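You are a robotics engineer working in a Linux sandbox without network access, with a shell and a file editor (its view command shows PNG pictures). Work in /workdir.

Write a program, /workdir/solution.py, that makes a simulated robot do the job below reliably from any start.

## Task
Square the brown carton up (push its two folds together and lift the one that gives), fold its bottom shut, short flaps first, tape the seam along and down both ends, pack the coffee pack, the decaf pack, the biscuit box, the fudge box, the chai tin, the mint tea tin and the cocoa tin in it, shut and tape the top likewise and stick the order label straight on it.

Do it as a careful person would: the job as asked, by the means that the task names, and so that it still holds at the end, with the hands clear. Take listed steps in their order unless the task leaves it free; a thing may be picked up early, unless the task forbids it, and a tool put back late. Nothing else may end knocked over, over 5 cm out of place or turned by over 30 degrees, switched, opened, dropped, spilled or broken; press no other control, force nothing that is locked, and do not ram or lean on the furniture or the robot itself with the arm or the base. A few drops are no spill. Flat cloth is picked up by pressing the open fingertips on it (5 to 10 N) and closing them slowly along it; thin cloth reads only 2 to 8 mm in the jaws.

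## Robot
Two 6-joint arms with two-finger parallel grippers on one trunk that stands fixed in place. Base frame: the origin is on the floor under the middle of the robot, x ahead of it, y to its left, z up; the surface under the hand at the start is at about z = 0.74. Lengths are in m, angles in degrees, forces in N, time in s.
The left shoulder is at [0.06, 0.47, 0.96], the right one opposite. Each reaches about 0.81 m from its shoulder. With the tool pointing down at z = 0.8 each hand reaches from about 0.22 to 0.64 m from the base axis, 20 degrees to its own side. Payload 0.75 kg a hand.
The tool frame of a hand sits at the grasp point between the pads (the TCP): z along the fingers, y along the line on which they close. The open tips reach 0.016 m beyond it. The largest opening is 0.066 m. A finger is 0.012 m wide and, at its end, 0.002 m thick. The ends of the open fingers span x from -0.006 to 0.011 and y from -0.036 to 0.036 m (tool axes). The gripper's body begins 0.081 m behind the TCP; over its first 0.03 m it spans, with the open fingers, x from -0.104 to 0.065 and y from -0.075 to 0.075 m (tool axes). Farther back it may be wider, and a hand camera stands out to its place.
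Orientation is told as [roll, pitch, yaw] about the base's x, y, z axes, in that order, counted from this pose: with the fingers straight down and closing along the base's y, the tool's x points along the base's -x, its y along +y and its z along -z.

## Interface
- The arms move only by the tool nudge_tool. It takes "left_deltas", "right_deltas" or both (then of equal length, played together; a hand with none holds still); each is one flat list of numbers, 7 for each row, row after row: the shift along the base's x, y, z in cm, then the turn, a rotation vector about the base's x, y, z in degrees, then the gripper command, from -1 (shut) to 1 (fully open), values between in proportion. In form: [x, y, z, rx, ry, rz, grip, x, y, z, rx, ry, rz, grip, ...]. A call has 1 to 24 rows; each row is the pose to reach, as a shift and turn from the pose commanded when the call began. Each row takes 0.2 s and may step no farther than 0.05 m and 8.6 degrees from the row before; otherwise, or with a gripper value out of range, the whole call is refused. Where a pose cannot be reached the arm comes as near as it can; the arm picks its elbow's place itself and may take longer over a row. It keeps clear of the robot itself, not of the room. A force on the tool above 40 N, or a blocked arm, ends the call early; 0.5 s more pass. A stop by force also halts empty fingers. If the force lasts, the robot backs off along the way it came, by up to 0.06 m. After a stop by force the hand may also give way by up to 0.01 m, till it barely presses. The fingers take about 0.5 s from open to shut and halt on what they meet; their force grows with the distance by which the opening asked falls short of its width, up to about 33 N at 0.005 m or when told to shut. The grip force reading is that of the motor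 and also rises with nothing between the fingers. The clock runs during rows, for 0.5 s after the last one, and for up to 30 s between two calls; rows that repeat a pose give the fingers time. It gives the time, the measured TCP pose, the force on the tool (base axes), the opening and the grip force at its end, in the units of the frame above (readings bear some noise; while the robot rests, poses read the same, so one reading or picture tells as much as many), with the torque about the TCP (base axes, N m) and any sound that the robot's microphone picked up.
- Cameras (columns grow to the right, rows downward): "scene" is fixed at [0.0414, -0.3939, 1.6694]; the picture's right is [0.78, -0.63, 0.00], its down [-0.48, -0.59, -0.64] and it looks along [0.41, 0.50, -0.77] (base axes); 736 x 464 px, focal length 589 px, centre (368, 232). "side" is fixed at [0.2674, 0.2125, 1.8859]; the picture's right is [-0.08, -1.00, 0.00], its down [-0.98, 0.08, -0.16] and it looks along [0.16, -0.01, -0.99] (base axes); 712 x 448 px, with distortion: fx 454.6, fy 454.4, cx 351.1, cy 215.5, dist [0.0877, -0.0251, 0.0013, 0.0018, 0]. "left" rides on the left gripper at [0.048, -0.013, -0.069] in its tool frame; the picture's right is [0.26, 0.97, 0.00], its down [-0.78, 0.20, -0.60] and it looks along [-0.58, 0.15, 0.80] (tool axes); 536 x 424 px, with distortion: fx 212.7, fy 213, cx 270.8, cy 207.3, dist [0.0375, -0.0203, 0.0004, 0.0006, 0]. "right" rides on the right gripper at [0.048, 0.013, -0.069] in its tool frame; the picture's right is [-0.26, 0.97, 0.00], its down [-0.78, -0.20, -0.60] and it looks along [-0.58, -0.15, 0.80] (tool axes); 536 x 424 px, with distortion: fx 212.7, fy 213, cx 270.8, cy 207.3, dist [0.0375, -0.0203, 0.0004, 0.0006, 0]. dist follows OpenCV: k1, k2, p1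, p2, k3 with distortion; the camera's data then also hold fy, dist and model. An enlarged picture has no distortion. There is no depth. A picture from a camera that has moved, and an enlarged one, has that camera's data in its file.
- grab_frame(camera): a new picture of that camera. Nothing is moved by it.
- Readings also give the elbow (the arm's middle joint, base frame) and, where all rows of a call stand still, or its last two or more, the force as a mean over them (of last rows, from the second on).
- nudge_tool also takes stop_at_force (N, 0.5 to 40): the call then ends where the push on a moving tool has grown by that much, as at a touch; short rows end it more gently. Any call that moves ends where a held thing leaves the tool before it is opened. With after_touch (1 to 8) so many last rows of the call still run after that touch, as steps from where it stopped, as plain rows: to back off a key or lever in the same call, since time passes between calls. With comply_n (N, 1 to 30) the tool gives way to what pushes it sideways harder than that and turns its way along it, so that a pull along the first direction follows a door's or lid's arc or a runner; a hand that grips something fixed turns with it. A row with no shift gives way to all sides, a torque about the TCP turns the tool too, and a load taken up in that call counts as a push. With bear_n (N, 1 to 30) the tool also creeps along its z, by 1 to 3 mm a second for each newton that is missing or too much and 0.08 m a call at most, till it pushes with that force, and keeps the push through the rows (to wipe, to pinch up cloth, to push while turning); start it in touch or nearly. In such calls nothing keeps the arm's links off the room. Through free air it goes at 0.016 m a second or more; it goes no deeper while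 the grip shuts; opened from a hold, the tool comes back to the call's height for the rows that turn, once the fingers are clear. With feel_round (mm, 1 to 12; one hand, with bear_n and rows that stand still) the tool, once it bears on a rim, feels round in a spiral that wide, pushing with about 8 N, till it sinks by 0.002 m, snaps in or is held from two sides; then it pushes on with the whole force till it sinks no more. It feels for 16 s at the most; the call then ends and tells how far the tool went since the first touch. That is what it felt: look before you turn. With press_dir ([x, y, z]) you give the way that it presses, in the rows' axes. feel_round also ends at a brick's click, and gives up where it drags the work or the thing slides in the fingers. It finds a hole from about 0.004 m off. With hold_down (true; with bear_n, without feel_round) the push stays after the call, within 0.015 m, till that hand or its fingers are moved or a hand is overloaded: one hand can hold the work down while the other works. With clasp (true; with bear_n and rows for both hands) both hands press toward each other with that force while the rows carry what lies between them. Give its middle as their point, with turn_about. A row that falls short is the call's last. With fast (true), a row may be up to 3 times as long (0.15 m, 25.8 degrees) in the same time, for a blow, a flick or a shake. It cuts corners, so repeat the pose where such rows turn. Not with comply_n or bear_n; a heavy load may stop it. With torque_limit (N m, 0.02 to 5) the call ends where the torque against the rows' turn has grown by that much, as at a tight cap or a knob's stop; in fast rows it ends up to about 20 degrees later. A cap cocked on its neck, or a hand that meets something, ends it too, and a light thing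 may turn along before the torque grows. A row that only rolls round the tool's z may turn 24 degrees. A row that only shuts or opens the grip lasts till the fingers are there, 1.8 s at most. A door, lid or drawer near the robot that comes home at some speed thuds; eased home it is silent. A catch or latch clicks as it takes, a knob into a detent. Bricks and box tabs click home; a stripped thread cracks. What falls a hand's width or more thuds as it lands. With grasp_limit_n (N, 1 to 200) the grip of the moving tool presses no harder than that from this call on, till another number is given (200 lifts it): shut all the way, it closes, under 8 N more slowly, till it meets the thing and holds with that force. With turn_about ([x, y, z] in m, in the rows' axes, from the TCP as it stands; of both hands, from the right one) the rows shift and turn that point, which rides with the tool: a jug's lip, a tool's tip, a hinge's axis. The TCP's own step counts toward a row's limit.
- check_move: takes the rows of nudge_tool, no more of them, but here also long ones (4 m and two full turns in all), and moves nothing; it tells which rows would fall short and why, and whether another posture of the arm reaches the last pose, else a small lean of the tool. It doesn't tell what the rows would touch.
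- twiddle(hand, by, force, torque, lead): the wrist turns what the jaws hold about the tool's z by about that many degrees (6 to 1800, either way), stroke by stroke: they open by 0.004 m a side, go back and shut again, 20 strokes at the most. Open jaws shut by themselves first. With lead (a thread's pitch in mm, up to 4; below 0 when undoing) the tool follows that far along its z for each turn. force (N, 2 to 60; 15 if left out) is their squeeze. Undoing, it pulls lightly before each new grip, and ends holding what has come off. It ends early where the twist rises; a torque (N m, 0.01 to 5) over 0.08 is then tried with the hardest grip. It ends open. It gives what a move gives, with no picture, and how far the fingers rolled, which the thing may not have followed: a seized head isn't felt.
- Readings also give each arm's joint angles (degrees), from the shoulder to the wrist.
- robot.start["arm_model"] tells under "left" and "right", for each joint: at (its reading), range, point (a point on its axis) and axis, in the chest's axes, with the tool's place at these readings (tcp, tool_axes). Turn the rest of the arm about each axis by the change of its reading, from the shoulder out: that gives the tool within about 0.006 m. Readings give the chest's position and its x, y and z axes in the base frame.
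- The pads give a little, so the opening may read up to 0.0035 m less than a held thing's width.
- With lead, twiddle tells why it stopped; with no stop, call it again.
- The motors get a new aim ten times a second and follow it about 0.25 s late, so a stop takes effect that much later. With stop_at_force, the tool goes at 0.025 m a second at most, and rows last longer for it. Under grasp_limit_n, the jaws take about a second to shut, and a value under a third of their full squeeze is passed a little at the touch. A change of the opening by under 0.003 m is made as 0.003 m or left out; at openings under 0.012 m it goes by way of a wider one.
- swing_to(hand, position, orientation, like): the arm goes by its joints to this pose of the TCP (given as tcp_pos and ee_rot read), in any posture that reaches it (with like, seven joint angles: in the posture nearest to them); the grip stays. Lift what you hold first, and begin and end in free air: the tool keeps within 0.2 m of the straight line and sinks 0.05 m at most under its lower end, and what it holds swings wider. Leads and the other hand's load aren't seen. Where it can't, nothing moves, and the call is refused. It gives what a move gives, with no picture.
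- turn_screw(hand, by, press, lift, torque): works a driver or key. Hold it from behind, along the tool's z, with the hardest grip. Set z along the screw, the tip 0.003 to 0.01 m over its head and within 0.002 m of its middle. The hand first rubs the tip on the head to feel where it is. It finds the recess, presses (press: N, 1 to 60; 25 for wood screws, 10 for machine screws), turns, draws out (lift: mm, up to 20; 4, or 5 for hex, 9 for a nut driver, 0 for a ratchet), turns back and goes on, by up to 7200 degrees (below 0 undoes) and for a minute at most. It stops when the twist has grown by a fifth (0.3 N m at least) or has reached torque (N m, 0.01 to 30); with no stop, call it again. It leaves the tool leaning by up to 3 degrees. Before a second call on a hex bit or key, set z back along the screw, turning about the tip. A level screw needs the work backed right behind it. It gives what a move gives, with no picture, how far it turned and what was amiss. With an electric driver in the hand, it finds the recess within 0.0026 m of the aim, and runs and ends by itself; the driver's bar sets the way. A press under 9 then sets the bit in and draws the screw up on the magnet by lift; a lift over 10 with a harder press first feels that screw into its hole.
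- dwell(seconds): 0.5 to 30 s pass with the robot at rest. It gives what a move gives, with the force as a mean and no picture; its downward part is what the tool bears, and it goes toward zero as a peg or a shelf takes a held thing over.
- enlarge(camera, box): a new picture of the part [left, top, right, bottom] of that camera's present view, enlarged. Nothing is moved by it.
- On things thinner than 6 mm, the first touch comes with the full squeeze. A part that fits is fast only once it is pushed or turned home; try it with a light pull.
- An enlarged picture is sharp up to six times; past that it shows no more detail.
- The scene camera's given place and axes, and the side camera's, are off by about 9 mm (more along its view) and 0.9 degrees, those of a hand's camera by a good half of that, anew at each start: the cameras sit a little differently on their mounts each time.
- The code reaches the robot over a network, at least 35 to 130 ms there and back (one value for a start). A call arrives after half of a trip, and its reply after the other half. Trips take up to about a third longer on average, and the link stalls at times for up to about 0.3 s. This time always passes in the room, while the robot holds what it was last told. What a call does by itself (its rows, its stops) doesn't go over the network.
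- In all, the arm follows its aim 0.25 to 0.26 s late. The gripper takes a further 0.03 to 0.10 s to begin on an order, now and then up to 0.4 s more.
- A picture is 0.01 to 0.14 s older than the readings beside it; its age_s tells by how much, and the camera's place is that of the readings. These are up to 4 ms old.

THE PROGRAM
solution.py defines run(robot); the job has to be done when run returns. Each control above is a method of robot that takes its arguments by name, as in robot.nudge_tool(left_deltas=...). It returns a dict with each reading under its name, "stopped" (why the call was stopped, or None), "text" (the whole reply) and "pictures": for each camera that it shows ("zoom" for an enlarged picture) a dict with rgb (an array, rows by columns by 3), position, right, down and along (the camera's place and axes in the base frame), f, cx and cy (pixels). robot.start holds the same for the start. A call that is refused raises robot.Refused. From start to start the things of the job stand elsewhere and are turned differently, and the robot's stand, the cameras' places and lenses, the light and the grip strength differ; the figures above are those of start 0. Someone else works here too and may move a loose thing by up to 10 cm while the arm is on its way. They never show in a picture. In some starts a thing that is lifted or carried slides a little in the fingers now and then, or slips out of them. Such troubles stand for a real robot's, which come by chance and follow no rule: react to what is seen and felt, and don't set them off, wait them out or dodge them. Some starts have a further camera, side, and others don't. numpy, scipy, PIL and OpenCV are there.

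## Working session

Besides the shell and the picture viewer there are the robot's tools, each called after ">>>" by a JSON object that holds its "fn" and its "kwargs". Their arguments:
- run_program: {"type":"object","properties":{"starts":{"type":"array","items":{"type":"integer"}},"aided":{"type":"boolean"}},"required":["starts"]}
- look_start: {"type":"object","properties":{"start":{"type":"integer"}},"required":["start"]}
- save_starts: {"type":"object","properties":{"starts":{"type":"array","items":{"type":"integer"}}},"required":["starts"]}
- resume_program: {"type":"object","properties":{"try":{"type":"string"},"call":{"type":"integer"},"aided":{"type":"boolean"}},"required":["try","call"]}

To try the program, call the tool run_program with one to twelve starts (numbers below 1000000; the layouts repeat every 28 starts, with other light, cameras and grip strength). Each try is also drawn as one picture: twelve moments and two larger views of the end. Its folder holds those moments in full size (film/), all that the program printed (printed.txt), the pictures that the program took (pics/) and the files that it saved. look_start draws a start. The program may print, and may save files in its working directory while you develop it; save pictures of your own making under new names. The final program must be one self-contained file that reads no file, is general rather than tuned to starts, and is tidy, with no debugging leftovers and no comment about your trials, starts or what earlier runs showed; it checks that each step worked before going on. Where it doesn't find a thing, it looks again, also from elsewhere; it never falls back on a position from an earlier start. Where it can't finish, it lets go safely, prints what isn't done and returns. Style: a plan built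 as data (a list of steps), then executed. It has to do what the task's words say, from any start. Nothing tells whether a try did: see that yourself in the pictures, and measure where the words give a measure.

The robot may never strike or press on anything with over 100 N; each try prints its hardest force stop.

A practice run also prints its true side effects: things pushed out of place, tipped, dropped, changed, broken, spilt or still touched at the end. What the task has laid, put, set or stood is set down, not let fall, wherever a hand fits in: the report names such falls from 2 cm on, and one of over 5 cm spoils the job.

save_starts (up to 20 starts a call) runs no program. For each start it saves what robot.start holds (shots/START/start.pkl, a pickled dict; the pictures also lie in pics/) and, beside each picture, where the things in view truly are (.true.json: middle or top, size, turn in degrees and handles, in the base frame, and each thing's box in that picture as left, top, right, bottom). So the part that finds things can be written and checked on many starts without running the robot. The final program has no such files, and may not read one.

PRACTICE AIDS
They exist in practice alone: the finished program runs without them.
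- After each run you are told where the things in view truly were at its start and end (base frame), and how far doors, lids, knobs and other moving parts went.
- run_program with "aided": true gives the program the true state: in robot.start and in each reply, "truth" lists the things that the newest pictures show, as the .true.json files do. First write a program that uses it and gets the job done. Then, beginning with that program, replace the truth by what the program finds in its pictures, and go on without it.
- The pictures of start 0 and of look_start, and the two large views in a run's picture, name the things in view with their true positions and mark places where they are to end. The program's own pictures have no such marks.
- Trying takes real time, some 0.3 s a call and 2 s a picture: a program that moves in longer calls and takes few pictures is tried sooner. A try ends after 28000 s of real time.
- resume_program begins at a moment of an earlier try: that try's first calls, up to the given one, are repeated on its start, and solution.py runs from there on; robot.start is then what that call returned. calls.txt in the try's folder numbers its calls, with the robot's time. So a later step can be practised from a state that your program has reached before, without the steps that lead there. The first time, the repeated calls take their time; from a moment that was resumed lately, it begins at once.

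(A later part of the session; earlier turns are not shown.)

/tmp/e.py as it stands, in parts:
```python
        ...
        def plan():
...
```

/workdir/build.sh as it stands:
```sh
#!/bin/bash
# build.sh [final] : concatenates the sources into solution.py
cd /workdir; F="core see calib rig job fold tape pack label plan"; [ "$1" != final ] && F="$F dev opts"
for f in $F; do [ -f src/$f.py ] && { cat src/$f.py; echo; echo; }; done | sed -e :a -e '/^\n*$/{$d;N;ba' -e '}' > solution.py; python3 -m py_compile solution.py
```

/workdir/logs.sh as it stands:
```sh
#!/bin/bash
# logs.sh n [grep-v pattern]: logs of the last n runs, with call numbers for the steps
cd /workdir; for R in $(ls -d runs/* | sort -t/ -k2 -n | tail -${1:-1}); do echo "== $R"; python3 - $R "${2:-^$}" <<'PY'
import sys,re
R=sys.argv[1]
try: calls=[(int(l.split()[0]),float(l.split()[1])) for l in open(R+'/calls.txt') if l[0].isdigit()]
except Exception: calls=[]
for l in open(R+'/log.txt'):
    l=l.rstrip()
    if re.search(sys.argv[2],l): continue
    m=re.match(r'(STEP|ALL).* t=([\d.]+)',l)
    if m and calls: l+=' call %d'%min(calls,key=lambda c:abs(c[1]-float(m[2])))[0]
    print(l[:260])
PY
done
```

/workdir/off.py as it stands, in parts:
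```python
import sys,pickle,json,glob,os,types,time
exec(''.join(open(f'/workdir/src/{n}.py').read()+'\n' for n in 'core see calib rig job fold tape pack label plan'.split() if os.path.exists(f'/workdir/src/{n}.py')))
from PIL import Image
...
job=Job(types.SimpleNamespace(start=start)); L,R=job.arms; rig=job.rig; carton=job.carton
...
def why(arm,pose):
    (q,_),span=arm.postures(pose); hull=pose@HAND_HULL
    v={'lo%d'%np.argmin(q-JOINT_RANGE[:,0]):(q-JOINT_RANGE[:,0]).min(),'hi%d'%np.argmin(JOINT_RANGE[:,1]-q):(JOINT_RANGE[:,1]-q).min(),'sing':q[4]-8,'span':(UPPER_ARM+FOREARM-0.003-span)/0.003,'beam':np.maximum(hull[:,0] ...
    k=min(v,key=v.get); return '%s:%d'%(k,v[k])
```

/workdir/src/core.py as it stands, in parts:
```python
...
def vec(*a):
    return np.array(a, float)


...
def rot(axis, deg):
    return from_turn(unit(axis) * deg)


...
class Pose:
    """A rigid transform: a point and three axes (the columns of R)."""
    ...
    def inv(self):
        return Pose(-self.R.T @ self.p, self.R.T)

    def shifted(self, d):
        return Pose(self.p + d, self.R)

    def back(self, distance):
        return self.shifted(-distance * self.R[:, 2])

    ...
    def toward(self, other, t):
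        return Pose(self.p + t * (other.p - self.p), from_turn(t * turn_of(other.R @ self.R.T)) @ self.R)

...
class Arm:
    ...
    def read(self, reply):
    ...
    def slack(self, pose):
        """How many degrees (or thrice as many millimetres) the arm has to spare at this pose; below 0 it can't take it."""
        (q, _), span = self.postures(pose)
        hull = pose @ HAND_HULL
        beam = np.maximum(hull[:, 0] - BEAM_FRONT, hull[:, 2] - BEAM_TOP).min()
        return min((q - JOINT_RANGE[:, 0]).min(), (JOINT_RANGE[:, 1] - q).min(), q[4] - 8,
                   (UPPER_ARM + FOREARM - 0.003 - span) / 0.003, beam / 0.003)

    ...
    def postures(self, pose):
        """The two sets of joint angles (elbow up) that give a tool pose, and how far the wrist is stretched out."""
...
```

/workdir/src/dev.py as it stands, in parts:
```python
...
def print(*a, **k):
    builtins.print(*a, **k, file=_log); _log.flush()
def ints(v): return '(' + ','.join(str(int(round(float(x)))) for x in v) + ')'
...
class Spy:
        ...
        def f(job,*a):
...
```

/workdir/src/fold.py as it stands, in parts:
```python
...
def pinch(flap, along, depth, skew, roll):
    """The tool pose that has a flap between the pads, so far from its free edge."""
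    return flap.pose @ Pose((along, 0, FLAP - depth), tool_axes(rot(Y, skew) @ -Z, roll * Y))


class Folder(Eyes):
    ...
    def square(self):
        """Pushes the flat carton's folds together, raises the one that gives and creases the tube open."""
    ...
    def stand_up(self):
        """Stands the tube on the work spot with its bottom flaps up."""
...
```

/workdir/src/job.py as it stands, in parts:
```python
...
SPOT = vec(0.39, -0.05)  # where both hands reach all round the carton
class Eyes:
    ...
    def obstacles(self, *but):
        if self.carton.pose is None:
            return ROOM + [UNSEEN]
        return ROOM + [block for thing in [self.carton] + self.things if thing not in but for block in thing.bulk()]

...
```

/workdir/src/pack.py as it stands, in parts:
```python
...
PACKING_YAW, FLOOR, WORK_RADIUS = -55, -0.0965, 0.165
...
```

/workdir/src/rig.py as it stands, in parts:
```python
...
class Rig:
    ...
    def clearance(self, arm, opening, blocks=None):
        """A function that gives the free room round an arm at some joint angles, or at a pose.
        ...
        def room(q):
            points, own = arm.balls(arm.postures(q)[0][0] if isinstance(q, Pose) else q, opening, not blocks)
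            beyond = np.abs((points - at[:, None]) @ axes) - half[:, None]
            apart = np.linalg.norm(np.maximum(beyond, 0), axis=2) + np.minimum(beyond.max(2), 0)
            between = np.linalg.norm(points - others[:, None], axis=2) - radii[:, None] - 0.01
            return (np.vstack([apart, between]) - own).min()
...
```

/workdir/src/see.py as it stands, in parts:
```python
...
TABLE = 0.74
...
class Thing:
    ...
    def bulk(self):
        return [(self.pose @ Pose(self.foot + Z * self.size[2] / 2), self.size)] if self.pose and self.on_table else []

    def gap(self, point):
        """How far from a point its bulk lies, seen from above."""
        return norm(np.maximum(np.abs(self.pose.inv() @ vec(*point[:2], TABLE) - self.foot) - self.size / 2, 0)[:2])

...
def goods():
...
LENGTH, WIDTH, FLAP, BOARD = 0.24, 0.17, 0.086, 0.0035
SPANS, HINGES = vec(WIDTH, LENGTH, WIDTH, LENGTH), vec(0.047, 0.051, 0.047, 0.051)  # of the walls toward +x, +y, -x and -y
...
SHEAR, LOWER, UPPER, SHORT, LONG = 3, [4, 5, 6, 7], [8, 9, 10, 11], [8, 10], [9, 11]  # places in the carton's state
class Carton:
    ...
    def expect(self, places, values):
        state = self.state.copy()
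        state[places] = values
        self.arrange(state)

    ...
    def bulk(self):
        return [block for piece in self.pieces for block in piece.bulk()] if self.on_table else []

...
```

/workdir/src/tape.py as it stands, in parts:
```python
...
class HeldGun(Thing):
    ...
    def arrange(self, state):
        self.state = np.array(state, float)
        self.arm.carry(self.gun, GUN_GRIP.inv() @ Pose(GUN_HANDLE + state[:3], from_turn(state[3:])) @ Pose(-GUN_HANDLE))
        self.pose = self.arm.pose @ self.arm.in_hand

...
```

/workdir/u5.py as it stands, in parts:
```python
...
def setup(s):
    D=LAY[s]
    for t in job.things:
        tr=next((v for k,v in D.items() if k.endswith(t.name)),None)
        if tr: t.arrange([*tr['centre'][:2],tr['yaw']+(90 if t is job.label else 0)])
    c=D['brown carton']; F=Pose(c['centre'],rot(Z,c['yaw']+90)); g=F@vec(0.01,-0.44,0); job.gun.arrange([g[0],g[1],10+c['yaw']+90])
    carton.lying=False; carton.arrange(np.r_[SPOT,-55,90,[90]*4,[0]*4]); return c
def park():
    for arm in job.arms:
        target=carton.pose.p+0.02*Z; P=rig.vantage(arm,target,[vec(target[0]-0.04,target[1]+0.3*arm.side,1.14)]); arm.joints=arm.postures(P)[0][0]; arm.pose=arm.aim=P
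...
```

>>> {"fn": "run_program", "kwargs": {"starts": [2,3,4,5], "aided": true}}

```text
start 2: the program ran to its end; ended at 140 s after 83 calls; force stops 1, the hardest at 40 N; side effects: none; picture: runs/127_start2/film.png
truly, at the start (base frame, m): brown carton middle [0.438, -0.018, 0.742], turned -89.0 degrees; coffee pack middle [0.412, 0.181, 0.757], turned 102.0 degrees; brown carton inside top [0.394, -0.018, 0.828], turned -89.0 degrees; decaf pack middle [0.637, 0.222, 0.757], turned 70.0 degrees; biscuit box middle [0.528, 0.225, 0.755], turned -124.0 degrees; fudge box middle [0.63, 0.378, 0.754], turned -68.0 degrees; chai tin middle [0.314, 0.175, 0.758], turned 170.0 degrees; mint tea tin middle [0.36, 0.369, 0.758], turned 5.0 degrees; cocoa tin middle [0.479, 0.333, 0.758], turned -6.0 degrees; order label middle [0.686, -0.296, 0.815], turned -106.0 degrees; brown carton left bottom flap middle [0.348, 0.017, 0.749], turned to 0.0 degrees (shut 90.0, open 0.0); brown carton front bottom flap middle [0.344, -0.019, 0.742], turned to 0.0 degrees (shut 90.0, open 0.0); brown carton left wall middle [0.438, 0.018, 0.749], turned to 2.0 degrees (shut 90.0, open 0.0); brown carton back bottom flap middle [0.346, -0.188, 0.752], turned to 0.0 degrees (shut 90.0, open 0.0); brown carton back wall middle [0.44, -0.187, 0.752], turned to 178.0 degrees (shut 90.0, open 0.0); brown carton left top flap middle [0.528, 0.019, 0.749], turned to 0.0 degrees (shut 90.0, open 0.0)
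truly, at the end (base frame, m): brown carton middle [0.422, -0.14, 0.876], turned -36.0 degrees; coffee pack middle [0.413, 0.187, 0.757], turned 101.0 degrees; brown carton inside top [0.473, -0.07, 0.921], turned -36.0 degrees; decaf pack middle [0.637, 0.222, 0.757], turned 70.0 degrees; biscuit box middle [0.528, 0.225, 0.755], turned -124.0 degrees; fudge box middle [0.63, 0.378, 0.754], turned -68.0 degrees; chai tin middle [0.314, 0.175, 0.758], turned 170.0 degrees; mint tea tin middle [0.36, 0.369, 0.758], turned 5.0 degrees; cocoa tin middle [0.479, 0.333, 0.758], turned -6.0 degrees; order label middle [0.686, -0.296, 0.815], turned -106.0 degrees; brown carton front bottom flap middle [0.422, -0.14, 0.97], turned to 1.1 degrees (shut 90.0, open 0.0); brown carton left bottom flap middle [0.403, -0.032, 0.966], turned to 1.0 degrees (shut 90.0, open 0.0); brown carton right bottom flap middle [0.598, -0.176, 0.966], turned to 1.0 degrees (shut 90.0, open 0.0); brown carton left wall middle [0.403, -0.032, 0.876], turned to 60.0 degrees (shut 90.0, open 0.0); brown carton back bottom flap middle [0.58, -0.068, 0.97], turned to -1.2 degrees (shut 90.0, open 0.0); brown carton right wall middle [0.598, -0.177, 0.876], turned to 60.0 degrees (shut 90.0, open 0.0)
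truly, parts that move: brown carton left bottom flap turns from 90 (shut) to 0 (open) degrees: 0 at the start, -1.5 to 9.8 on the way, 1 at the end; brown carton front bottom flap turns from 90 (shut) to 0 (open) degrees: 0 at the start, -6.8 to 1.1 on the way, 1.1 at the end; brown carton left wall turns from 90 (shut) to 0 (open) degrees: 2 at the start, 2 to 135 on the way, 60 at the end; brown carton back bottom flap turns from 90 (shut) to 0 (open) degrees: 0 at the start, -1.4 to 1.2 on the way, -1.2 at the end; brown carton back wall turns from 90 (shut) to 0 (open) degrees: 178 at the start, 45 to 178 on the way, 120 at the end; brown carton left top flap turns from 90 (shut) to 0 (open) degrees: 0 at the start, 0 to 0.6 on the way, 0.6 at the end; brown carton front top flap turns from 90 (shut) to 0 (open) degrees: 0 at the start, 0 to 0 on the way, 0 at the end; brown carton back top flap turns from 90 (shut) to 0 (open) degrees: 0 at the start, 0 to 0.1 on the way, 0.1 at the end

start 3: the program ran to its end; ended at 110 s after 68 calls; force stops 0; side effects: none; picture: runs/127_start3/film.png
truly, at the start (base frame, m): brown carton middle [0.382, -0.042, 0.742], turned -93.0 degrees; coffee pack middle [0.33, 0.193, 0.757], turned 96.0 degrees; brown carton inside top [0.338, -0.04, 0.828], turned -93.0 degrees; decaf pack middle [0.42, 0.185, 0.757], turned 114.0 degrees; biscuit box middle [0.516, 0.173, 0.755], turned -90.0 degrees; fudge box middle [0.572, 0.002, 0.754], turned -92.0 degrees; chai tin middle [0.589, 0.359, 0.758], turned 19.0 degrees; mint tea tin middle [0.331, 0.407, 0.758], turned -38.0 degrees; cocoa tin middle [0.508, 0.296, 0.758], turned 43.0 degrees; order label middle [0.7, -0.373, 0.815], turned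 -84.0 degrees; brown carton left wall middle [0.384, -0.007, 0.749], turned to 2.0 degrees (shut 90.0, open 0.0); brown carton front bottom flap middle [0.288, -0.038, 0.742], turned to 0.0 degrees (shut 90.0, open 0.0); brown carton left bottom flap middle [0.294, -0.003, 0.749], turned to 0.0 degrees (shut 90.0, open 0.0); brown carton back wall middle [0.374, -0.212, 0.752], turned to 178.0 degrees (shut 90.0, open 0.0); brown carton back bottom flap middle [0.28, -0.208, 0.752], turned to 0.0 degrees (shut 90.0, open 0.0); brown carton left top flap middle [0.474, -0.012, 0.749], turned to 0.0 degrees (shut 90.0, open 0.0)
truly, at the end (base frame, m): brown carton middle [0.382, -0.042, 0.742], turned -93.0 degrees; coffee pack middle [0.33, 0.193, 0.757], turned 96.0 degrees; brown carton inside top [0.338, -0.04, 0.828], turned -93.0 degrees; decaf pack middle [0.42, 0.185, 0.757], turned 114.0 degrees; biscuit box middle [0.516, 0.173, 0.755], turned -90.0 degrees; fudge box middle [0.587, -0.226, 0.754], turned -120.0 degrees; chai tin middle [0.589, 0.359, 0.758], turned 19.0 degrees; mint tea tin middle [0.331, 0.407, 0.758], turned -38.0 degrees; cocoa tin middle [0.508, 0.296, 0.758], turned 43.0 degrees; order label middle [0.7, -0.373, 0.815], turned -84.0 degrees; brown carton back top flap middle [0.468, -0.217, 0.752], turned to 0.0 degrees (shut 90.0, open 0.0); label feeder middle [0.726, -0.371, 0.777], turned -84.0 degrees; brown carton right wall middle [0.372, -0.247, 0.745], turned to 2.0 degrees (shut 90.0, open 0.0); brown carton back wall middle [0.374, -0.212, 0.752], turned to 178.0 degrees (shut 90.0, open 0.0); red tape gun middle [0.414, -0.476, 0.769], turned 10.0 degrees; brown carton front top flap middle [0.476, -0.047, 0.742],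 turned to 0.0 degrees (shut 90.0, open 0.0)
truly, parts that move: brown carton left wall turns from 90 (shut) to 0 (open) degrees: 2 at the start, 2 to 2 on the way, 2 at the end; brown carton front bottom flap turns from 90 (shut) to 0 (open) degrees: 0 at the start, 0 to 0 on the way, 0 at the end; brown carton left bottom flap turns from 90 (shut) to 0 (open) degrees: 0 at the start, 0 to 0 on the way, 0 at the end; brown carton back wall turns from 90 (shut) to 0 (open) degrees: 178 at the start, 178 to 178 on the way, 178 at the end; brown carton back bottom flap turns from 90 (shut) to 0 (open) degrees: 0 at the start, 0 to 0 on the way, 0 at the end; brown carton left top flap turns from 90 (shut) to 0 (open) degrees: 0 at the start, 0 to 0 on the way, 0 at the end; brown carton front top flap turns from 90 (shut) to 0 (open) degrees: 0 at the start, 0 to 0 on the way, 0 at the end; brown carton back top flap turns from 90 (shut) to 0 (open) degrees: 0 at the start, 0 to 0 on the way, 0 at the end

start 4: the program ran to its end; ended at 207 s after 113 calls; force stops 0; side effects: none; picture: runs/127_start4/film.png
truly, at the start (base frame, m): brown carton middle [0.4, -0.085, 0.742], turned -90.0 degrees; coffee pack middle [0.304, 0.172, 0.757], turned -114.0 degrees; brown carton inside top [0.355, -0.085, 0.828], turned -90.0 degrees; decaf pack middle [0.42, 0.333, 0.757], turned 74.0 degrees; biscuit box middle [0.461, 0.151, 0.755], turned 24.0 degrees; fudge box middle [0.603, -0.041, 0.754], turned -148.0 degrees; chai tin middle [0.575, 0.096, 0.758], turned 164.0 degrees; mint tea tin middle [0.5, 0.245, 0.758], turned 106.0 degrees; cocoa tin middle [0.618, 0.211, 0.758], turned 14.0 degrees; order label middle [0.645, -0.47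, 0.815], turned -90.0 degrees; brown carton left bottom flap middle [0.31, -0.05, 0.749], turned to 0.0 degrees (shut 90.0, open 0.0); brown carton front bottom flap middle [0.306, -0.085, 0.742], turned to 0.0 degrees (shut 90.0, open 0.0); brown carton left wall middle [0.4, -0.05, 0.749], turned to 2.0 degrees (shut 90.0, open 0.0); brown carton back bottom flap middle [0.306, -0.255, 0.752], turned to 0.0 degrees (shut 90.0, open 0.0); brown carton back wall middle [0.4, -0.255, 0.752], turned to 178.0 degrees (shut 90.0, open 0.0); brown carton left top flap middle [0.49, -0.05, 0.749], turned to 0.0 degrees (shut 90.0, open 0.0)
truly, at the end (base frame, m): brown carton middle [0.301, -0.045, 0.876], turned -91.0 degrees; coffee pack middle [0.304, 0.172, 0.757], turned -114.0 degrees; brown carton inside top [0.387, -0.046, 0.921], turned -91.0 degrees; decaf pack middle [0.42, 0.333, 0.757], turned 74.0 degrees; biscuit box middle [0.59, 0.323, 0.755], turned -1.0 degrees; fudge box middle [0.607, -0.277, 0.754], turned 180.0 degrees; chai tin middle [0.575, 0.096, 0.758], turned 164.0 degrees; mint tea tin middle [0.5, 0.245, 0.758], turned 106.0 degrees; cocoa tin middle [0.618, 0.211, 0.758], turned 14.0 degrees; order label middle [0.645, -0.47, 0.815], turned -90.0 degrees; brown carton left bottom flap middle [0.387, 0.029, 0.916], turned to 99.3 degrees (shut 90.0, open 0.0); brown carton right bottom flap middle [0.387, -0.129, 0.916], turned to 99.6 degrees (shut 90.0, open 0.0); brown carton right wall middle [0.385, -0.172, 0.876], turned to 87.7 degrees (shut 90.0, open 0.0); brown carton left wall middle [0.39, 0.072, 0.876], turned to 87.7 degrees (shut 90.0, open 0.0); brown carton back bottom flap middle [0.475, -0.055, 0.97], turned to -1.4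 degrees (shut 90.0, open 0.0); brown carton front bottom flap middle [0.3, -0.045, 0.97], turned to -1.5 degrees (shut 90.0, open 0.0)
truly, parts that move: brown carton left bottom flap turns from 90 (shut) to 0 (open) degrees: 0 at the start, 0 to 154.9 on the way, 99.3 at the end; brown carton front bottom flap turns from 90 (shut) to 0 (open) degrees: 0 at the start, -1.5 to 1 on the way, -1.5 at the end; brown carton left wall turns from 90 (shut) to 0 (open) degrees: 2 at the start, 2 to 135 on the way, 87.7 at the end; brown carton back bottom flap turns from 90 (shut) to 0 (open) degrees: 0 at the start, -1.4 to 2.3 on the way, -1.4 at the end; brown carton back wall turns from 90 (shut) to 0 (open) degrees: 178 at the start, 45 to 178 on the way, 92.3 at the end; brown carton left top flap turns from 90 (shut) to 0 (open) degrees: 0 at the start, 0 to 0 on the way, 0 at the end; brown carton front top flap turns from 90 (shut) to 0 (open) degrees: 0 at the start, 0 to 0 on the way, 0 at the end; brown carton right top flap turns from 90 (shut) to 0 (open) degrees: -0 at the start, -0 to -0 on the way, -0 at the end

start 5: the program ran to its end; ended at 130 s after 67 calls; force stops 0; side effects: none; picture: runs/127_start5/film.png
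truly, at the start (base frame, m): brown carton middle [0.404, 0.02, 0.742], turned -68.0 degrees; coffee pack middle [0.341, 0.291, 0.757], turned -17.0 degrees; brown carton inside top [0.363, 0.004, 0.828], turned -68.0 degrees; decaf pack middle [0.584, 0.496, 0.757], turned 74.0 degrees; biscuit box middle [0.338, 0.536, 0.755], turned -69.0 degrees; fudge box middle [0.477, 0.248, 0.754], turned 46.0 degrees; chai tin middle [0.311, 0.382, 0.758], turned -159.0 degrees; mint tea tin middle [0.62, 0.116, 0.758], turned -107.0 degrees; cocoa tin middle [0.423, 0.417, 0.758], turned -43.0 degrees; order label middle [0.686, -0.288, 0.815], turned -70.0 degrees; brown carton left bottom flap middle [0.308, 0.019, 0.749], turned to 0.0 degrees (shut 90.0, open 0.0); brown carton front bottom flap middle [0.317, -0.015, 0.742], turned to 0.0 degrees (shut 90.0, open 0.0); brown carton left wall middle [0.391, 0.053, 0.749], turned to 2.0 degrees (shut 90.0, open 0.0); brown carton back bottom flap middle [0.381, -0.172, 0.752], turned to 0.0 degrees (shut 90.0, open 0.0); brown carton left top flap middle [0.474, 0.087, 0.749], turned to 0.0 degrees (shut 90.0, open 0.0); brown carton front top flap middle [0.491, 0.056, 0.742], turned to 0.0 degrees (shut 90.0, open 0.0)
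truly, at the end (base frame, m): brown carton middle [0.305, -0.038, 0.876], turned -90.0 degrees; coffee pack middle [0.341, 0.291, 0.757], turned -17.0 degrees; brown carton inside top [0.392, -0.037, 0.921], turned -90.0 degrees; decaf pack middle [0.584, 0.496, 0.757], turned 74.0 degrees; biscuit box middle [0.338, 0.536, 0.755], turned -69.0 degrees; fudge box middle [0.477, 0.248, 0.754], turned 46.0 degrees; chai tin middle [0.311, 0.382, 0.758], turned -159.0 degrees; mint tea tin middle [0.62, 0.116, 0.758], turned -107.0 degrees; cocoa tin middle [0.423, 0.417, 0.758], turned -43.0 degrees; order label middle [0.686, -0.288, 0.815], turned -70.0 degrees; brown carton left bottom flap middle [0.39, 0.038, 0.921], turned to 93.5 degrees (shut 90.0, open 0.0); brown carton right bottom flap middle [0.394, -0.119, 0.922], turned to 91.9 degrees (shut 90.0, open 0.0); brown carton left wall middle [0.392, 0.082, 0.876], turned to 87.9 degrees (shut 90.0, open 0.0); brown carton right wall middle [0.393, -0.162, 0.876], turned to 87.9 degrees (shut 90.0, open 0.0); brown carton front bottom flap middle [0.306, -0.038, 0.97], turned to 0.4 degrees (shut 90.0, open 0.0); brown carton back bottom flap middle [0.479, -0.043, 0.97], turned to 0.4 degrees (shut 90.0, open 0.0)
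truly, parts that move: brown carton left bottom flap turns from 90 (shut) to 0 (open) degrees: 0 at the start, 0 to 154.4 on the way, 93.5 at the end; brown carton front bottom flap turns from 90 (shut) to 0 (open) degrees: 0 at the start, 0 to 0.4 on the way, 0.4 at the end; brown carton left wall turns from 90 (shut) to 0 (open) degrees: 2 at the start, 2 to 135 on the way, 87.9 at the end; brown carton back bottom flap turns from 90 (shut) to 0 (open) degrees: 0 at the start, 0 to 1 on the way, 0.4 at the end; brown carton left top flap turns from 90 (shut) to 0 (open) degrees: 0 at the start, 0 to 0 on the way, -0 at the end; brown carton front top flap turns from 90 (shut) to 0 (open) degrees: 0 at the start, 0 to 0 on the way, 0 at the end; brown carton back top flap turns from 90 (shut) to 0 (open) degrees: 0 at the start, 0 to 0 on the way, 0 at the end; brown carton back wall turns from 90 (shut) to 0 (open) degrees: 178 at the start, 45 to 178 on the way, 92.1 at the end
```

```bash
cd /workdir; ./logs.sh 4 'confirm True|pick_out True|check t=|set down|lifted'
```

```text
== runs/127_start2
STEP 0.0 survey  t=0.0 call 1
    tape(-2,0,0) orde(-2,0,-90) coff(-4,0,0) deca(-4,1,0) bisc(-4,1,1) fudg(-5,2,0) chai(-5,0,1) mint(-6,0,0) coco(-5,1,0) est (435,-102,747) y1 sh2 U(0,0,0,0) | err(-4,1,0) 0.0 up(10,0,0) phi2
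STEP 1.0 make_room  t=29.7 call 22
STEP 2.0 square  t=29.7 call 22
     t=52.9 l(458,84,818) F(-4,3,0) r(436,-320,829) F(6,2,0) 437.3
     t=53.6 l(464,83,822) F(-7,6,2) r(436,-318,825) F(-1,0,-5) 434.0
     t=55.2 l(464,117,819) F(-4,4,3) r(437,-317,825) F(0,0,-5) 435.1
     t=56.6 l(463,117,747) F(2,-2,-5) r(436,-315,753) F(5,3,-8) 433.4
     t=57.3 l(463,116,744) F(-7,5,3) r(437,-314,752) F(-5,-1,1) 431.2
     t=58.1 l(463,116,744) F(-8,5,2) r(438,-317,752) F(-1,0,7) 433.2
     t=59.3 l(462,113,741) F(-15,12,12) r(437,-306,752) F(-6,-2,-1) 419.9
     t=67.5 l(463,118,803) F(5,-1,-5) r(437,-101,912) F(1,2,4) 246.0
     t=69.0 l(463,260,865) F(5,1,-3) r(437,-100,911) F(2,2,4) 363.3
     t=71.4 l(462,259,865) F(3,1,-3) r(436,-20,868) F(-3,-4,7) 281.2
     t=82.6 l(462,259,867) F(1,1,-1) r(438,-148,916) F(2,0,1) 410.9
     t=83.5 l(461,259,867) F(0,3,-2) r(425,-186,960) F(4,1,-1) 456.3
     t=85.8 l(431,193,1098) F(-1,0,-3) r(399,-291,1038) F(-6,-2,0) 510.0
   watch t=86 m0.98 q0.78 n2 est (433,-36,829) y-1 sh92 U(0,0,0,0) | err(-4,0,0) 0.4 up(10,0,0) phi92
STEP 3.0 stand_up  t=85.8 call 41
   watch t=104 m0.98 q0.92 n2 est (417,-12,877) y101 sh99 U(4,0,4,1) | err(-4,0,1) -0.3 up(0,0,-10) phi80
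STEP 4.0 shift 90 t=104.2 call 52
   watch t=119 m0.99 q0.94 n2 est (386,-49,877) y90 sh101 U(2,0,5,1) | err(-4,2,1) -0.2 up(0,0,-10) phi81
STEP 4.1 fold_short 150 t=119.2 call 63
  >> t=129.7 stopped in row 14 (right hand): the force on the tool passed its limit at 40 N (the readings are from after the stop); the commanded pose is now the measured one
   FAILED t=129.7 | l p(443,44,948) e(0,0,0) r0.0 F(1,-2,4) o0.0 | r p(429,-130,944) e(0,0,0) r0.0 F(-2,-5,5) o0.0
    est (386,-49,877) y90 sh101 U(2,0,5,1) | err(-95,4,2) -53.3 up(0,0,-10) phi36 fB=-7 lB=10
fold the bottom's short flaps: stopped in row 14 (right hand): the force on the tool passed its limit at 40 N (the readings are from after the stop); the commanded pose is now the measured one
   watch t=139 m0.97 q0.62 n2 est (484,-95,877) y144 sh103 U(1,8,-13,8) | err(-16,10,1) 0.5 up(0,0,-10) phi60
   recovered t=139
STEP 4.2 check false t=139.4 call 79
STEP 4.0 shift 90 t=139.4 call 79
   FAILED t=139.4 | l p(388,192,1102) e(-1,-2,8) r1.3 F(6,-3,1) o66.0 | r p(389,-293,1098) e(1,-1,4) r1.1 F(6,0,1) o66.0
    est (484,-95,877) y144 sh103 U(1,8,-13,8) | err(-16,10,1) 0.5 up(0,0,-10) phi60
quit: there is no way to move the carton
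== runs/127_start3
STEP 0.0 survey  t=0.0 call 1
    tape(1,2,1) orde(4,0,90) coff(0,1,0) deca(1,1,0) bisc(2,1,0) fudg(2,0,1) chai(1,1,-1) mint(1,1,1) coco(1,1,1) est (379,-126,747) y-3 sh2 U(0,0,0,0) | err(1,1,0) -0.1 up(10,-1,0) phi2
STEP 1.0 make_room  t=30.5 call 22
   turn fudge box (574,2,-91)
   turned t=74 (597,-2,66)
STEP 1.1 check false t=73.8 call 38
   FAILED t=73.8 | l p(551,65,825) e(-2,1,-6) r0.7 F(10,-8,-4) o0.0 | r p(532,-74,932) e(-1,-2,-3) r2.3 F(-8,-7,-2) o66.1
    est (379,-126,747) y-3 sh2 U(0,0,0,0) | err(1,1,-1) -0.1 up(10,-1,0) phi2
make room for the carton: it didn't work
   watch t=84 m0.97 q0.96 n2 est (380,-126,747) y-3 sh2 U(0,0,0,0) | err(1,1,0) -0.1 up(10,0,0) phi2
   recovered t=84
STEP 1.1 check false t=83.5 call 46
STEP 1.0 make_room  t=83.5 call 46
   spare place fudge box (590,-225,60)
STEP 2.0 square  t=109.3 call 66
   FAILED t=109.3 | l p(374,111,1098) e(0,1,3) r0.5 F(1,-1,0) o66.1 | r p(551,-295,840) e(2,1,-1) r0.4 F(8,1,-5) o66.1
    est (380,-126,747) y-3 sh2 U(0,0,0,0) | err(2,1,0) -0.2 up(10,0,0) phi2
quit: there is no way to reach the carton's fold
== runs/127_start4
STEP 0.0 survey  t=0.0 call 1
    tape(7,0,1) orde(6,0,-90) coff(0,-1,1) deca(-1,1,1) bisc(1,0,0) fudg(4,1,0) chai(3,1,-2) mint(1,1,-1) coco(3,2,0) est (403,-170,747) y0 sh2 U(0,0,0,0) | err(3,0,0) 0.3 up(10,0,0) phi2
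STEP 1.0 make_room  t=31.3 call 22
   spare place biscuit box (590,325,0)
   spare place fudge box (615,-275,0)
STEP 2.0 square  t=103.6 call 56
     t=105.8 l(401,20,826) F(2,-2,-7) r(407,-382,834) F(8,1,-1) 435.4
     t=106.7 l(402,14,825) F(-7,8,2) r(402,-386,824) F(4,0,-4) 432.1
     t=108.5 l(402,46,820) F(-4,4,3) r(401,-386,823) F(4,1,-5) 432.1
     t=110.1 l(400,49,746) F(1,-2,-4) r(403,-386,751) F(3,1,-9) 435.4
     t=111.0 l(401,47,744) F(-6,5,3) r(404,-386,751) F(1,1,1) 433.1
     t=112.0 l(402,47,744) F(-5,6,3) r(406,-385,753) F(1,0,1) 432.5
     t=113.2 l(401,43,741) F(-9,12,9) r(404,-373,752) F(0,1,-6) 415.6
     t=121.7 l(401,47,803) F(5,-1,-5) r(404,-170,910) F(1,1,2) 241.4
     t=123.3 l(404,185,873) F(3,1,-3) r(404,-169,910) F(1,1,1) 356.4
     t=125.8 l(403,185,873) F(2,1,-3) r(404,-86,868) F(-2,-4,9) 271.1
     t=137.1 l(402,186,874) F(0,2,-2) r(407,-214,917) F(2,0,3) 401.4
     t=138.1 l(402,186,874) F(0,2,-2) r(393,-252,961) F(4,0,-1) 445.8
     t=140.4 l(407,133,1092) F(-2,0,-4) r(367,-359,1037) F(-6,0,1) 517.1
   watch t=140 m0.98 q0.88 n2 est (403,-102,829) y-1 sh91 U(0,0,0,0) | err(3,-2,0) 0.6 up(10,0,0) phi92
STEP 3.0 stand_up  t=140.4 call 73
   watch t=160 m0.98 q0.93 n2 est (399,-84,877) y84 sh94 U(1,1,4,0) | err(2,-1,1) 0.7 up(0,0,-10) phi87
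STEP 4.0 shift 90 t=159.9 call 84
   watch t=176 m0.99 q0.92 n2 est (390,-52,877) y90 sh93 U(2,1,3,3) | err(3,-1,1) 0.5 up(0,0,-10) phi87
STEP 4.1 fold_short 150 t=175.9 call 94
   watch t=206 m0.96 q0.95 n2 est (390,-51,877) y90 sh94 U(92,-2,92,0) | err(3,-1,1) 0.6 up(0,0,-10) phi88 lB=99 rB=100
STEP 5.0 stop t=205.7 call 109
== runs/127_start5
STEP 0.0 survey  t=0.0 call 1
    tape(3,1,1) orde(5,1,90) coff(2,0,0) deca(5,2,-1) bisc(3,1,0) fudg(3,1,0) chai(2,1,-1) mint(4,0,-1) coco(3,2,0) est (439,-58,747) y22 sh2 U(0,0,0,0) | err(3,1,0) -0.4 up(9,4,0) phi2
STEP 1.0 make_room  t=29.4 call 22
STEP 2.0 square  t=29.4 call 22
     t=51.8 l(368,115,821) F(-2,1,0) r(517,-261,827) F(3,1,-1) 437.2
     t=52.5 l(370,115,822) F(5,-7,-3) r(517,-255,822) F(-2,0,-5) 430.3
     t=54.1 l(358,145,820) F(5,-5,-3) r(517,-255,822) F(-2,0,-5) 430.1
     t=55.4 l(358,145,746) F(3,-2,-7) r(516,-258,754) F(2,2,-3) 433.0
     t=56.2 l(359,144,745) F(-4,4,1) r(519,-257,753) F(-3,0,-2) 432.1
     t=57.3 l(359,141,741) F(-6,7,5) r(515,-247,753) F(1,1,-4) 418.7
     t=65.5 l(357,146,806) F(0,2,0) r(438,-55,910) F(-1,-1,5) 240.5
     t=67.0 l(307,272,874) F(-1,3,0) r(437,-54,910) F(1,3,3) 353.0
     t=69.4 l(305,273,873) F(0,3,1) r(411,18,868) F(-2,-6,6) 276.6
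     t=80.5 l(304,273,873) F(-4,4,1) r(460,-101,917) F(5,2,2) 407.6
     t=81.6 l(304,273,873) F(-3,4,2) r(460,-141,957) F(5,1,-2) 450.1
     t=87.0 l(347,247,1075) F(-2,2,-2) r(419,-241,1059) F(6,0,3) 475.0
   watch t=87 m0.98 q0.88 n2 est (413,1,829) y22 sh92 U(0,0,0,0) | err(3,0,0) 0.1 up(9,4,0) phi92
STEP 3.0 stand_up  t=87.0 call 40
   watch t=106 m0.98 q0.89 n2 est (396,-43,877) y90 sh90 U(1,-1,1,2) | err(5,2,1) -0.4 up(0,0,-10) phi89
STEP 4.0 shift 90 t=106.3 call 52
STEP 4.1 fold_short 150 t=106.3 call 52
   watch t=130 m0.95 q0.87 n2 est (395,-40,877) y90 sh92 U(92,0,92,2) | err(3,1,1) 0.0 up(0,0,-10) phi88 lB=94 rB=92
STEP 5.0 stop t=129.8 call 63
```

```bash
cd /workdir; cat > ed.py <<'E'
def _p(f): return '/workdir/src/'+f+('' if f.endswith('.py') else '.py')
def sub(f,a,b):
    s=open(_p(f)).read(); assert s.count(a)==1,(f,a,s.count(a)); open(_p(f),'w').write(s.replace(a,b))
def cut(f,a,b,new):
    """replace from marker a up to marker b (None: the end)"""
    s=open(_p(f)).read(); i=s.index(a); j=s.index(b,i) if b else len(s); open(_p(f),'w').write(s[:i]+new+s[j:])
E
PYTHONPATH=. python3 /tmp/e.py && ./build.sh && cat > /tmp/t.py <<'E'
from u5 import *
import types
class Stop(Exception): pass
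def approach(thing,plan):
    raise Stop(plan())
job.approach=approach
for s in range(14):
    c=setup(s); park(); F=Pose(c['centre'],rot(Z,c['yaw']+90)); p=F@vec(0,-0.085,0)
    for g in job.goods.values():
        if g.gap(SPOT)<WORK_RADIUS: g.on_table=False
        else: g.on_table=True
    carton.lying=True; carton.arrange(np.r_[c['centre'][:2],c['yaw']+90,2,np.zeros(8)]); out=[]
    try: job.square()
    except Stop as e: out.append(e.args[0][1])
    except Failed as e: out.append(e)
    carton.expect(SHEAR,92)
    try: job.stand_up()
    except Stop as e:
        arm,pose=e.args[0][1]; P=carton.pieces[5].pose.inv()@pose; out+=[arm.name,ints(1000*P.p),ints(100*P.R[:,2]),ints(P.R[:,1])]
    except Failed as e: out.append(e)
    print(s,*out)
E
PYTHONPATH=. python3 /tmp/t.py
```

```text
Traceback (most recent call last):
  File "/tmp/t.py", line 1, in <module>
    from u5 import *
  File "/workdir/u5.py", line 1, in <module>
    from off import *
  File "/workdir/off.py", line 2, in <module>
    exec(''.join(open(f'/workdir/src/{n}.py').read()+'\n' for n in 'core see calib rig job fold tape pack label plan'.split() if os.path.exists(f'/workdir/src/{n}.py')))
    ~~~~^^^^^^^^^^^^^^^^^^^^^^^^^^^^^^^^^^^^^^^^^^^^^^^^^^^^^^^^^^^^^^^^^^^^^^^^^^^^^^^^^^^^^^^^^^^^^^^^^^^^^^^^^^^^^^^^^^^^^^^^^^^^^^^^^^^^^^^^^^^^^^^^^^^^^^^^^^^^^^^^^
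  File "<string>", line 4, in <module>
ModuleNotFoundError: No module named 'cv2'
```

```bash
cd /workdir; echo $PYTHONPATH; cat > py <<'E'
#!/bin/bash
cd /workdir; PYTHONPATH=/workdir:$PYTHONPATH python3 "$@"
E
chmod +x py; ./py /tmp/t.py
```

```text
0 (2, 0, 15) right (0,0,74) (-71,0,-71) (0,-1,0)
1 (2, 0.03, 15) right (0,0,74) (-50,0,-87) (0,-1,0)
2 (2, 0.03, 15) right (0,0,74) (-50,0,-87) (0,-1,0)
3 (2, 0, 8) left (-60,0,74) (71,0,-71) (0,1,0)
4 (2, 0, 15) right (0,0,74) (-50,0,-87) (0,-1,0)
5 (2, 0, 15) right (0,0,74) (-50,0,-87) (0,-1,0)
6 (2, 0, 15) right (0,0,74) (-50,0,-87) (0,-1,0)
7 (2, 0, 15) right (0,0,74) (-50,0,-87) (0,-1,0)
8 (2, 0, 15) there is no way to stand the carton up
9 (2, -0.03, 15) right (0,0,74) (-50,0,-87) (0,-1,0)
10 (2, 0, 15) right (0,0,74) (-71,0,-71) (0,-1,0)
11 (2, 0, 15) right (0,0,74) (-50,0,-87) (0,-1,0)
12 (2, 0, 15) right (0,0,74) (-50,0,-87) (0,-1,0)
13 (2, 0, 15) right (0,0,74) (-50,0,-87) (0,-1,0)
```

```bash
cd /workdir; cat > /tmp/t2.py <<'E'
from u5 import *
for s in (0,3,8,10):
    c=setup(s); park()
    for g in job.goods.values(): g.on_table=g.gap(SPOT)>=WORK_RADIUS
    carton.lying=True; carton.arrange(np.r_[c['centre'][:2],c['yaw']+90,92,np.zeros(8)])
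    end = Pose(vec(*SPOT, TABLE + HINGES[1] + FLAP), np.column_stack([Y, X, -Z]))
    half = vec(LENGTH / 2 + BOARD, WIDTH / 2 + BOARD, HINGES[1] + FLAP)
    poses = [carton.pose.toward(end, t) for t in np.linspace(0, 1, 17)]
    way=[Pose(vec(*pose.p[:2], TABLE + np.abs(pose.R[2]) @ half + 0.04), pose.R) for pose in poses] + [end]
    print(s,c['centre'],c['yaw'])
    for arm in job.arms:
      for along in (0,0.025,0.06):
        for skew in (30,45,60):
          for roll in (1,-1):
            pose=pinch(carton.pieces[5],-arm.side*along,0.012,-arm.side*skew,roll)
            P=[pose.back(0.06).shifted(0.02*Z)]+[p@carton.pose.inv()@pose for p in way]; P.append(P[-1].back(0.06))
            sl=[arm.slack(p) for p in P]; k=int(np.argmin(sl))
            beside=[b for piece in carton.pieces[4:] if piece is not carton.pieces[5] for b in piece.bulk()]
            r2=rig.clearance(arm,0.045,job.obstacles(carton))
            if sl[k]>-4: print('  ',arm.name,along,skew,roll,k,why(arm,P[k]),'beside %.0f'%(1000*rig.clearance(arm,0.045,beside)(pose)),'around %.0f'%(1000*min(r2(p) for p in P[1:-1])))
E
./py /tmp/t2.py
```

```text
0 [0.45, 0.115, 0.742] -90.0
   left 0 60 1 7 hi5:0 beside 2 around 84
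   left 0 60 -1 1 hi3:9 beside -13 around 84
   left 0.025 60 1 7 hi5:-2 beside -21 around 84
   left 0.025 60 -1 1 hi3:13 beside 2 around 84
   left 0.06 30 1 17 span:0 beside 12 around 67
   left 0.06 30 -1 7 hi5:-1 beside 33 around 67
   left 0.06 60 -1 0 hi2:15 beside 4 around 84
   right 0 30 1 7 hi5:0 beside 21 around 67
   right 0 30 -1 0 beam:3 beside 28 around 67
   right 0 45 1 7 hi5:0 beside -8 around 69
   right 0 45 -1 7 sing:6 beside 9 around 69
   right 0.025 30 1 7 hi5:-1 beside 29 around 67
   right 0.025 30 -1 0 beam:3 beside 13 around 67
   right 0.025 45 -1 7 sing:4 beside -10 around 69
   right 0.025 60 1 4 lo3:-1 beside 1 around 84
   right 0.025 60 -1 4 lo3:-1 beside -21 around 84
   right 0.06 30 1 7 hi5:-3 beside 35 around 67
   right 0.06 30 -1 0 beam:3 beside 12 around 67
   right 0.06 45 1 7 lo5:-1 beside 20 around 69
   right 0.06 45 -1 7 sing:1 beside 0 around 69
   right 0.06 60 1 4 hi3:-2 beside 5 around 84
   right 0.06 60 -1 4 hi3:-2 beside -1 around 84
3 [0.382, -0.042, 0.742] -93.0
   left 0 45 1 17 span:0 beside 9 around 47
   left 0 45 -1 17 span:0 beside -7 around 47
   left 0.025 45 1 0 beam:3 beside -10 around 48
   left 0.025 45 -1 0 beam:3 beside 14 around 48
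   left 0.025 60 1 4 lo3:-3 beside -21 around 62
   left 0.025 60 -1 4 lo3:-3 beside 2 around 62
   left 0.06 30 1 17 span:0 beside 12 around 41
   left 0.06 30 -1 17 span:0 beside 33 around 41
   left 0.06 45 1 7 sing:1 beside 1 around 49
   left 0.06 45 -1 7 sing:1 beside 19 around 49
   right 0 30 1 7 lo5:1 beside 21 around 37
   right 0 30 -1 0 beam:3 beside 28 around 37
   right 0 45 1 0 beam:3 beside -8 around 43
   right 0 45 -1 0 beam:3 beside 9 around 43
   right 0 60 1 5 lo3:0 beside -13 around 55
   right 0 60 -1 5 lo3:0 beside 2 around 55
   right 0.025 30 1 7 lo5:2 beside 29 around 37
   right 0.025 30 -1 0 beam:3 beside 13 around 37
   right 0.025 45 1 0 beam:3 beside 13 around 43
   right 0.025 45 -1 0 beam:3 beside -10 around 43
   right 0.06 30 1 7 lo5:1 beside 35 around 37
   right 0.06 30 -1 0 beam:3 beside 12 around 37
   right 0.06 45 1 7 sing:1 beside 20 around 42
   right 0.06 45 -1 7 sing:1 beside 0 around 42
   right 0.06 60 1 4 lo3:-3 beside 5 around 53
   right 0.06 60 -1 4 lo3:-3 beside -1 around 53
8 [0.364, 0.062, 0.742] -87.0
   left 0 45 1 17 span:0 beside 9 around 36
   left 0 45 -1 17 span:0 beside -7 around 36
   left 0 60 1 6 lo3:-2 beside 2 around 44
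   left 0 60 -1 6 lo3:-2 beside -13 around 44
   left 0.025 45 1 0 beam:3 beside -10 around 36
   left 0.025 45 -1 0 beam:3 beside 14 around 36
   left 0.025 60 1 6 hi3:0 beside -21 around 43
   left 0.025 60 -1 6 hi3:0 beside 2 around 43
   left 0.06 30 1 17 span:0 beside 12 around 34
   left 0.06 30 -1 17 span:0 beside 33 around 34
   left 0.06 45 1 0 beam:3 beside 1 around 36
   left 0.06 45 -1 0 beam:3 beside 19 around 36
   left 0.06 60 1 5 hi3:-2 beside -1 around 42
   left 0.06 60 -1 5 hi3:-2 beside 4 around 42
   right 0 30 1 7 lo5:0 beside 21 around 35
   right 0 30 -1 0 beam:3 beside 28 around 35
   right 0 45 1 0 beam:3 beside -8 around 39
   right 0 45 -1 0 beam:3 beside 9 around 39
   right 0 60 1 5 lo3:0 beside -13 around 49
   right 0 60 -1 5 lo3:0 beside 2 around 49
   right 0.025 30 1 7 lo5:0 beside 29 around 35
   right 0.025 30 -1 0 beam:3 beside 13 around 35
   right 0.025 45 1 0 beam:3 beside 13 around 39
   right 0.025 45 -1 0 beam:3 beside -10 around 39
   right 0.06 30 1 7 lo5:2 beside 35 around 35
   right 0.06 30 -1 0 beam:3 beside 12 around 35
   right 0.06 45 1 8 sing:1 beside 20 around 40
   right 0.06 45 -1 8 sing:1 beside 0 around 40
   right 0.06 60 1 4 lo3:-2 beside 5 around 51
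   right 0.06 60 -1 4 lo3:-2 beside -1 around 51
10 [0.45, 0.115, 0.742] -90.0
   left 0 60 1 7 hi5:0 beside 2 around 84
   left 0 60 -1 1 hi3:9 beside -13 around 84
   left 0.025 60 1 7 hi5:-2 beside -21 around 84
   left 0.025 60 -1 1 hi3:13 beside 2 around 84
   left 0.06 30 1 17 span:0 beside 12 around 67
   left 0.06 30 -1 7 hi5:-1 beside 33 around 67
   left 0.06 60 -1 0 hi2:15 beside 4 around 84
   right 0 30 1 7 hi5:0 beside 21 around 67
   right 0 30 -1 0 beam:3 beside 28 around 67
   right 0 45 1 7 hi5:0 beside -8 around 69
   right 0 45 -1 7 sing:6 beside 9 around 69
   right 0.025 30 1 7 hi5:-1 beside 29 around 67
   right 0.025 30 -1 0 beam:3 beside 13 around 67
   right 0.025 45 -1 7 sing:4 beside -10 around 69
   right 0.025 60 1 4 lo3:-1 beside 1 around 84
   right 0.025 60 -1 4 lo3:-1 beside -21 around 84
   right 0.06 30 1 7 hi5:-3 beside 35 around 67
   right 0.06 30 -1 0 beam:3 beside 12 around 67
   right 0.06 45 1 7 lo5:-1 beside 20 around 69
   right 0.06 45 -1 7 sing:1 beside 0 around 69
   right 0.06 60 1 4 hi3:-2 beside 5 around 84
   right 0.06 60 -1 4 hi3:-2 beside -1 around 84
```

```bash
cd /workdir; cat > /tmp/t2.py <<'E'
from u5 import *
for s in (0,3,8,4):
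    c=setup(s); park()
    carton.lying=True; carton.arrange(np.r_[c['centre'][:2],c['yaw']+90,92,np.zeros(8)])
    end = Pose(vec(*SPOT, TABLE + HINGES[1] + FLAP), np.column_stack([Y, X, -Z]))
    half = vec(LENGTH / 2 + BOARD, WIDTH / 2 + BOARD, HINGES[1] + FLAP)
    poses = [carton.pose.toward(end, t) for t in np.linspace(0, 1, 9)]
    way=[Pose(vec(*pose.p[:2], TABLE + np.abs(pose.R[2]) @ half + 0.04), pose.R) for pose in poses] + [end]
    print(s,c['centre'],c['yaw'])
    for arm,along,skew,roll in [(R,0,30,-1)]:
            pose=pinch(carton.pieces[5],-arm.side*along,0.012,-arm.side*skew,roll)
            P=[pose.back(0.06).shifted(0.02*Z)]+[p@carton.pose.inv()@pose for p in way]; P.append(P[-1].back(0.06))
            for p in P: print('   ',ints(1000*p.p),ints(100*p.R[:,2]),ints(arm.postures(p)[0][0]))
E
./py /tmp/t2.py
```

```text
0 [0.45, 0.115, 0.742] -90.0
    (273,91,935) (87,50,0) (85,42,91,-116,66,49)
    (325,121,955) (87,50,0) (79,45,80,-116,58,43)
    (337,100,1003) (85,50,-17) (77,34,84,-103,47,35)
    (353,79,1042) (80,50,-33) (74,26,83,-82,39,18)
    (372,58,1071) (72,50,-48) (69,21,79,-54,37,-6)
    (393,37,1089) (61,50,-61) (63,20,72,-28,42,-27)
    (415,16,1095) (48,50,-72) (56,21,64,-9,51,-40)
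    (437,-5,1089) (33,50,-80) (50,25,56,5,62,-47)
    (458,-26,1071) (17,50,-85) (43,31,48,15,72,-51)
    (477,-47,1042) (0,50,-87) (38,38,41,24,82,-52)
    (477,-47,1002) (0,50,-87) (38,37,51,24,74,-55)
    (477,-77,1054) (0,50,-87) (35,33,48,24,82,-55)
3 [0.382, -0.042, 0.742] -93.0
    (204,-57,935) (89,45,0) (96,26,126,-109,81,64)
    (257,-30,955) (89,45,0) (87,26,121,-116,74,60)
    (278,-32,1003) (87,46,-17) (83,13,119,-107,58,49)
    (302,-34,1043) (82,46,-34) (77,5,113,-91,44,32)
    (330,-37,1072) (74,47,-49) (70,3,104,-64,36,7)
    (359,-39,1090) (63,48,-62) (63,4,94,-33,38,-21)
    (390,-41,1096) (49,48,-73) (55,9,82,-10,46,-39)
    (420,-43,1090) (34,49,-80) (48,16,70,5,58,-49)
    (450,-45,1072) (17,50,-85) (43,26,57,15,70,-52)
    (477,-47,1042) (0,50,-87) (38,38,41,24,82,-52)
    (477,-47,1002) (0,50,-87) (38,37,51,24,74,-55)
    (477,-77,1054) (0,50,-87) (35,33,48,24,82,-55)
8 [0.364, 0.062, 0.742] -87.0
    (189,29,935) (84,54,0) (96,33,111,-113,74,57)
    (239,61,955) (84,54,0) (88,34,103,-117,67,52)
    (261,48,1004) (83,54,-17) (85,22,104,-106,54,44)
    (288,35,1043) (78,53,-33) (80,14,101,-89,42,29)
    (318,22,1072) (70,53,-48) (73,10,94,-62,36,5)
    (350,8,1090) (60,52,-61) (66,10,86,-32,38,-21)
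    (383,-5,1096) (47,52,-71) (58,13,76,-10,47,-39)
    (416,-19,1090) (33,51,-80) (50,19,66,5,58,-48)
    (447,-33,1072) (17,50,-85) (44,27,54,16,70,-51)
    (477,-47,1042) (0,50,-87) (38,38,41,24,82,-52)
    (477,-47,1002) (0,50,-87) (38,37,51,24,74,-55)
    (477,-77,1054) (0,50,-87) (35,33,48,24,82,-55)
4 [0.4, -0.085, 0.742] -90.0
    (223,-109,935) (87,50,0) (92,21,140,-116,81,73)
    (275,-79,955) (87,50,0) (82,20,133,-125,74,68)
    (293,-75,1003) (85,50,-17) (78,6,129,-116,54,56)
    (315,-71,1042) (80,50,-33) (72,-1,121,-97,38,37)
    (340,-67,1071) (72,50,-48) (66,-2,111,-64,30,5)
    (368,-63,1089) (61,50,-61) (59,1,99,-29,34,-27)
    (396,-59,1095) (48,50,-72) (52,6,86,-6,44,-44)
    (425,-55,1089) (33,50,-80) (47,15,73,7,56,-52)
    (452,-51,1071) (17,50,-85) (42,25,58,16,69,-53)
    (477,-47,1042) (0,50,-87) (38,38,41,24,82,-52)
    (477,-47,1002) (0,50,-87) (38,37,51,24,74,-55)
    (477,-77,1054) (0,50,-87) (35,33,48,24,82,-55)
```

```bash
cd /workdir; cat > /tmp/t2.py <<'E'
from u5 import *
import off
class Stop(Exception): pass
def approach(thing,plan):
    raise Stop(plan())
job.approach=approach
_e=ease
def e2(arm,poses,room=None,enough=10.):
    r=_e(arm,poses,room,enough)
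    if arm is R and abs(poses[0].R[0,2]-0.84)<0.02: print(len(poses),room is not None,r,[why(arm,p) for p in poses[:2]],room and min(room(p) for p in poses))
    return r
off.ease=e2
for s in (8,):
    c=setup(s); park()
    for g in job.goods.values(): g.on_table=g.gap(SPOT)>=WORK_RADIUS
    carton.lying=True; carton.arrange(np.r_[c['centre'][:2],c['yaw']+90,92,np.zeros(8)])
    try: job.stand_up()
    except Exception as e: print(repr(e))
E
./py /tmp/t2.py
```

```text
20 False None ['beam:3', 'beam:10'] None
20 False 3.422152242090637 ['beam:3', 'beam:10'] None
1 True None ['beam:-3'] 0.028307040009139233
20 False None ['beam:3', 'beam:10'] None
20 False 3.422152242090637 ['beam:3', 'beam:10'] None
1 True None ['beam:-3'] 0.013095072558646507
20 False None ['beam:3', 'beam:10'] None
20 False 3.422152242090637 ['beam:3', 'beam:10'] None
1 True None ['beam:-3'] 0.01200696474279411
Failed('there is no way to stand the carton up')
```

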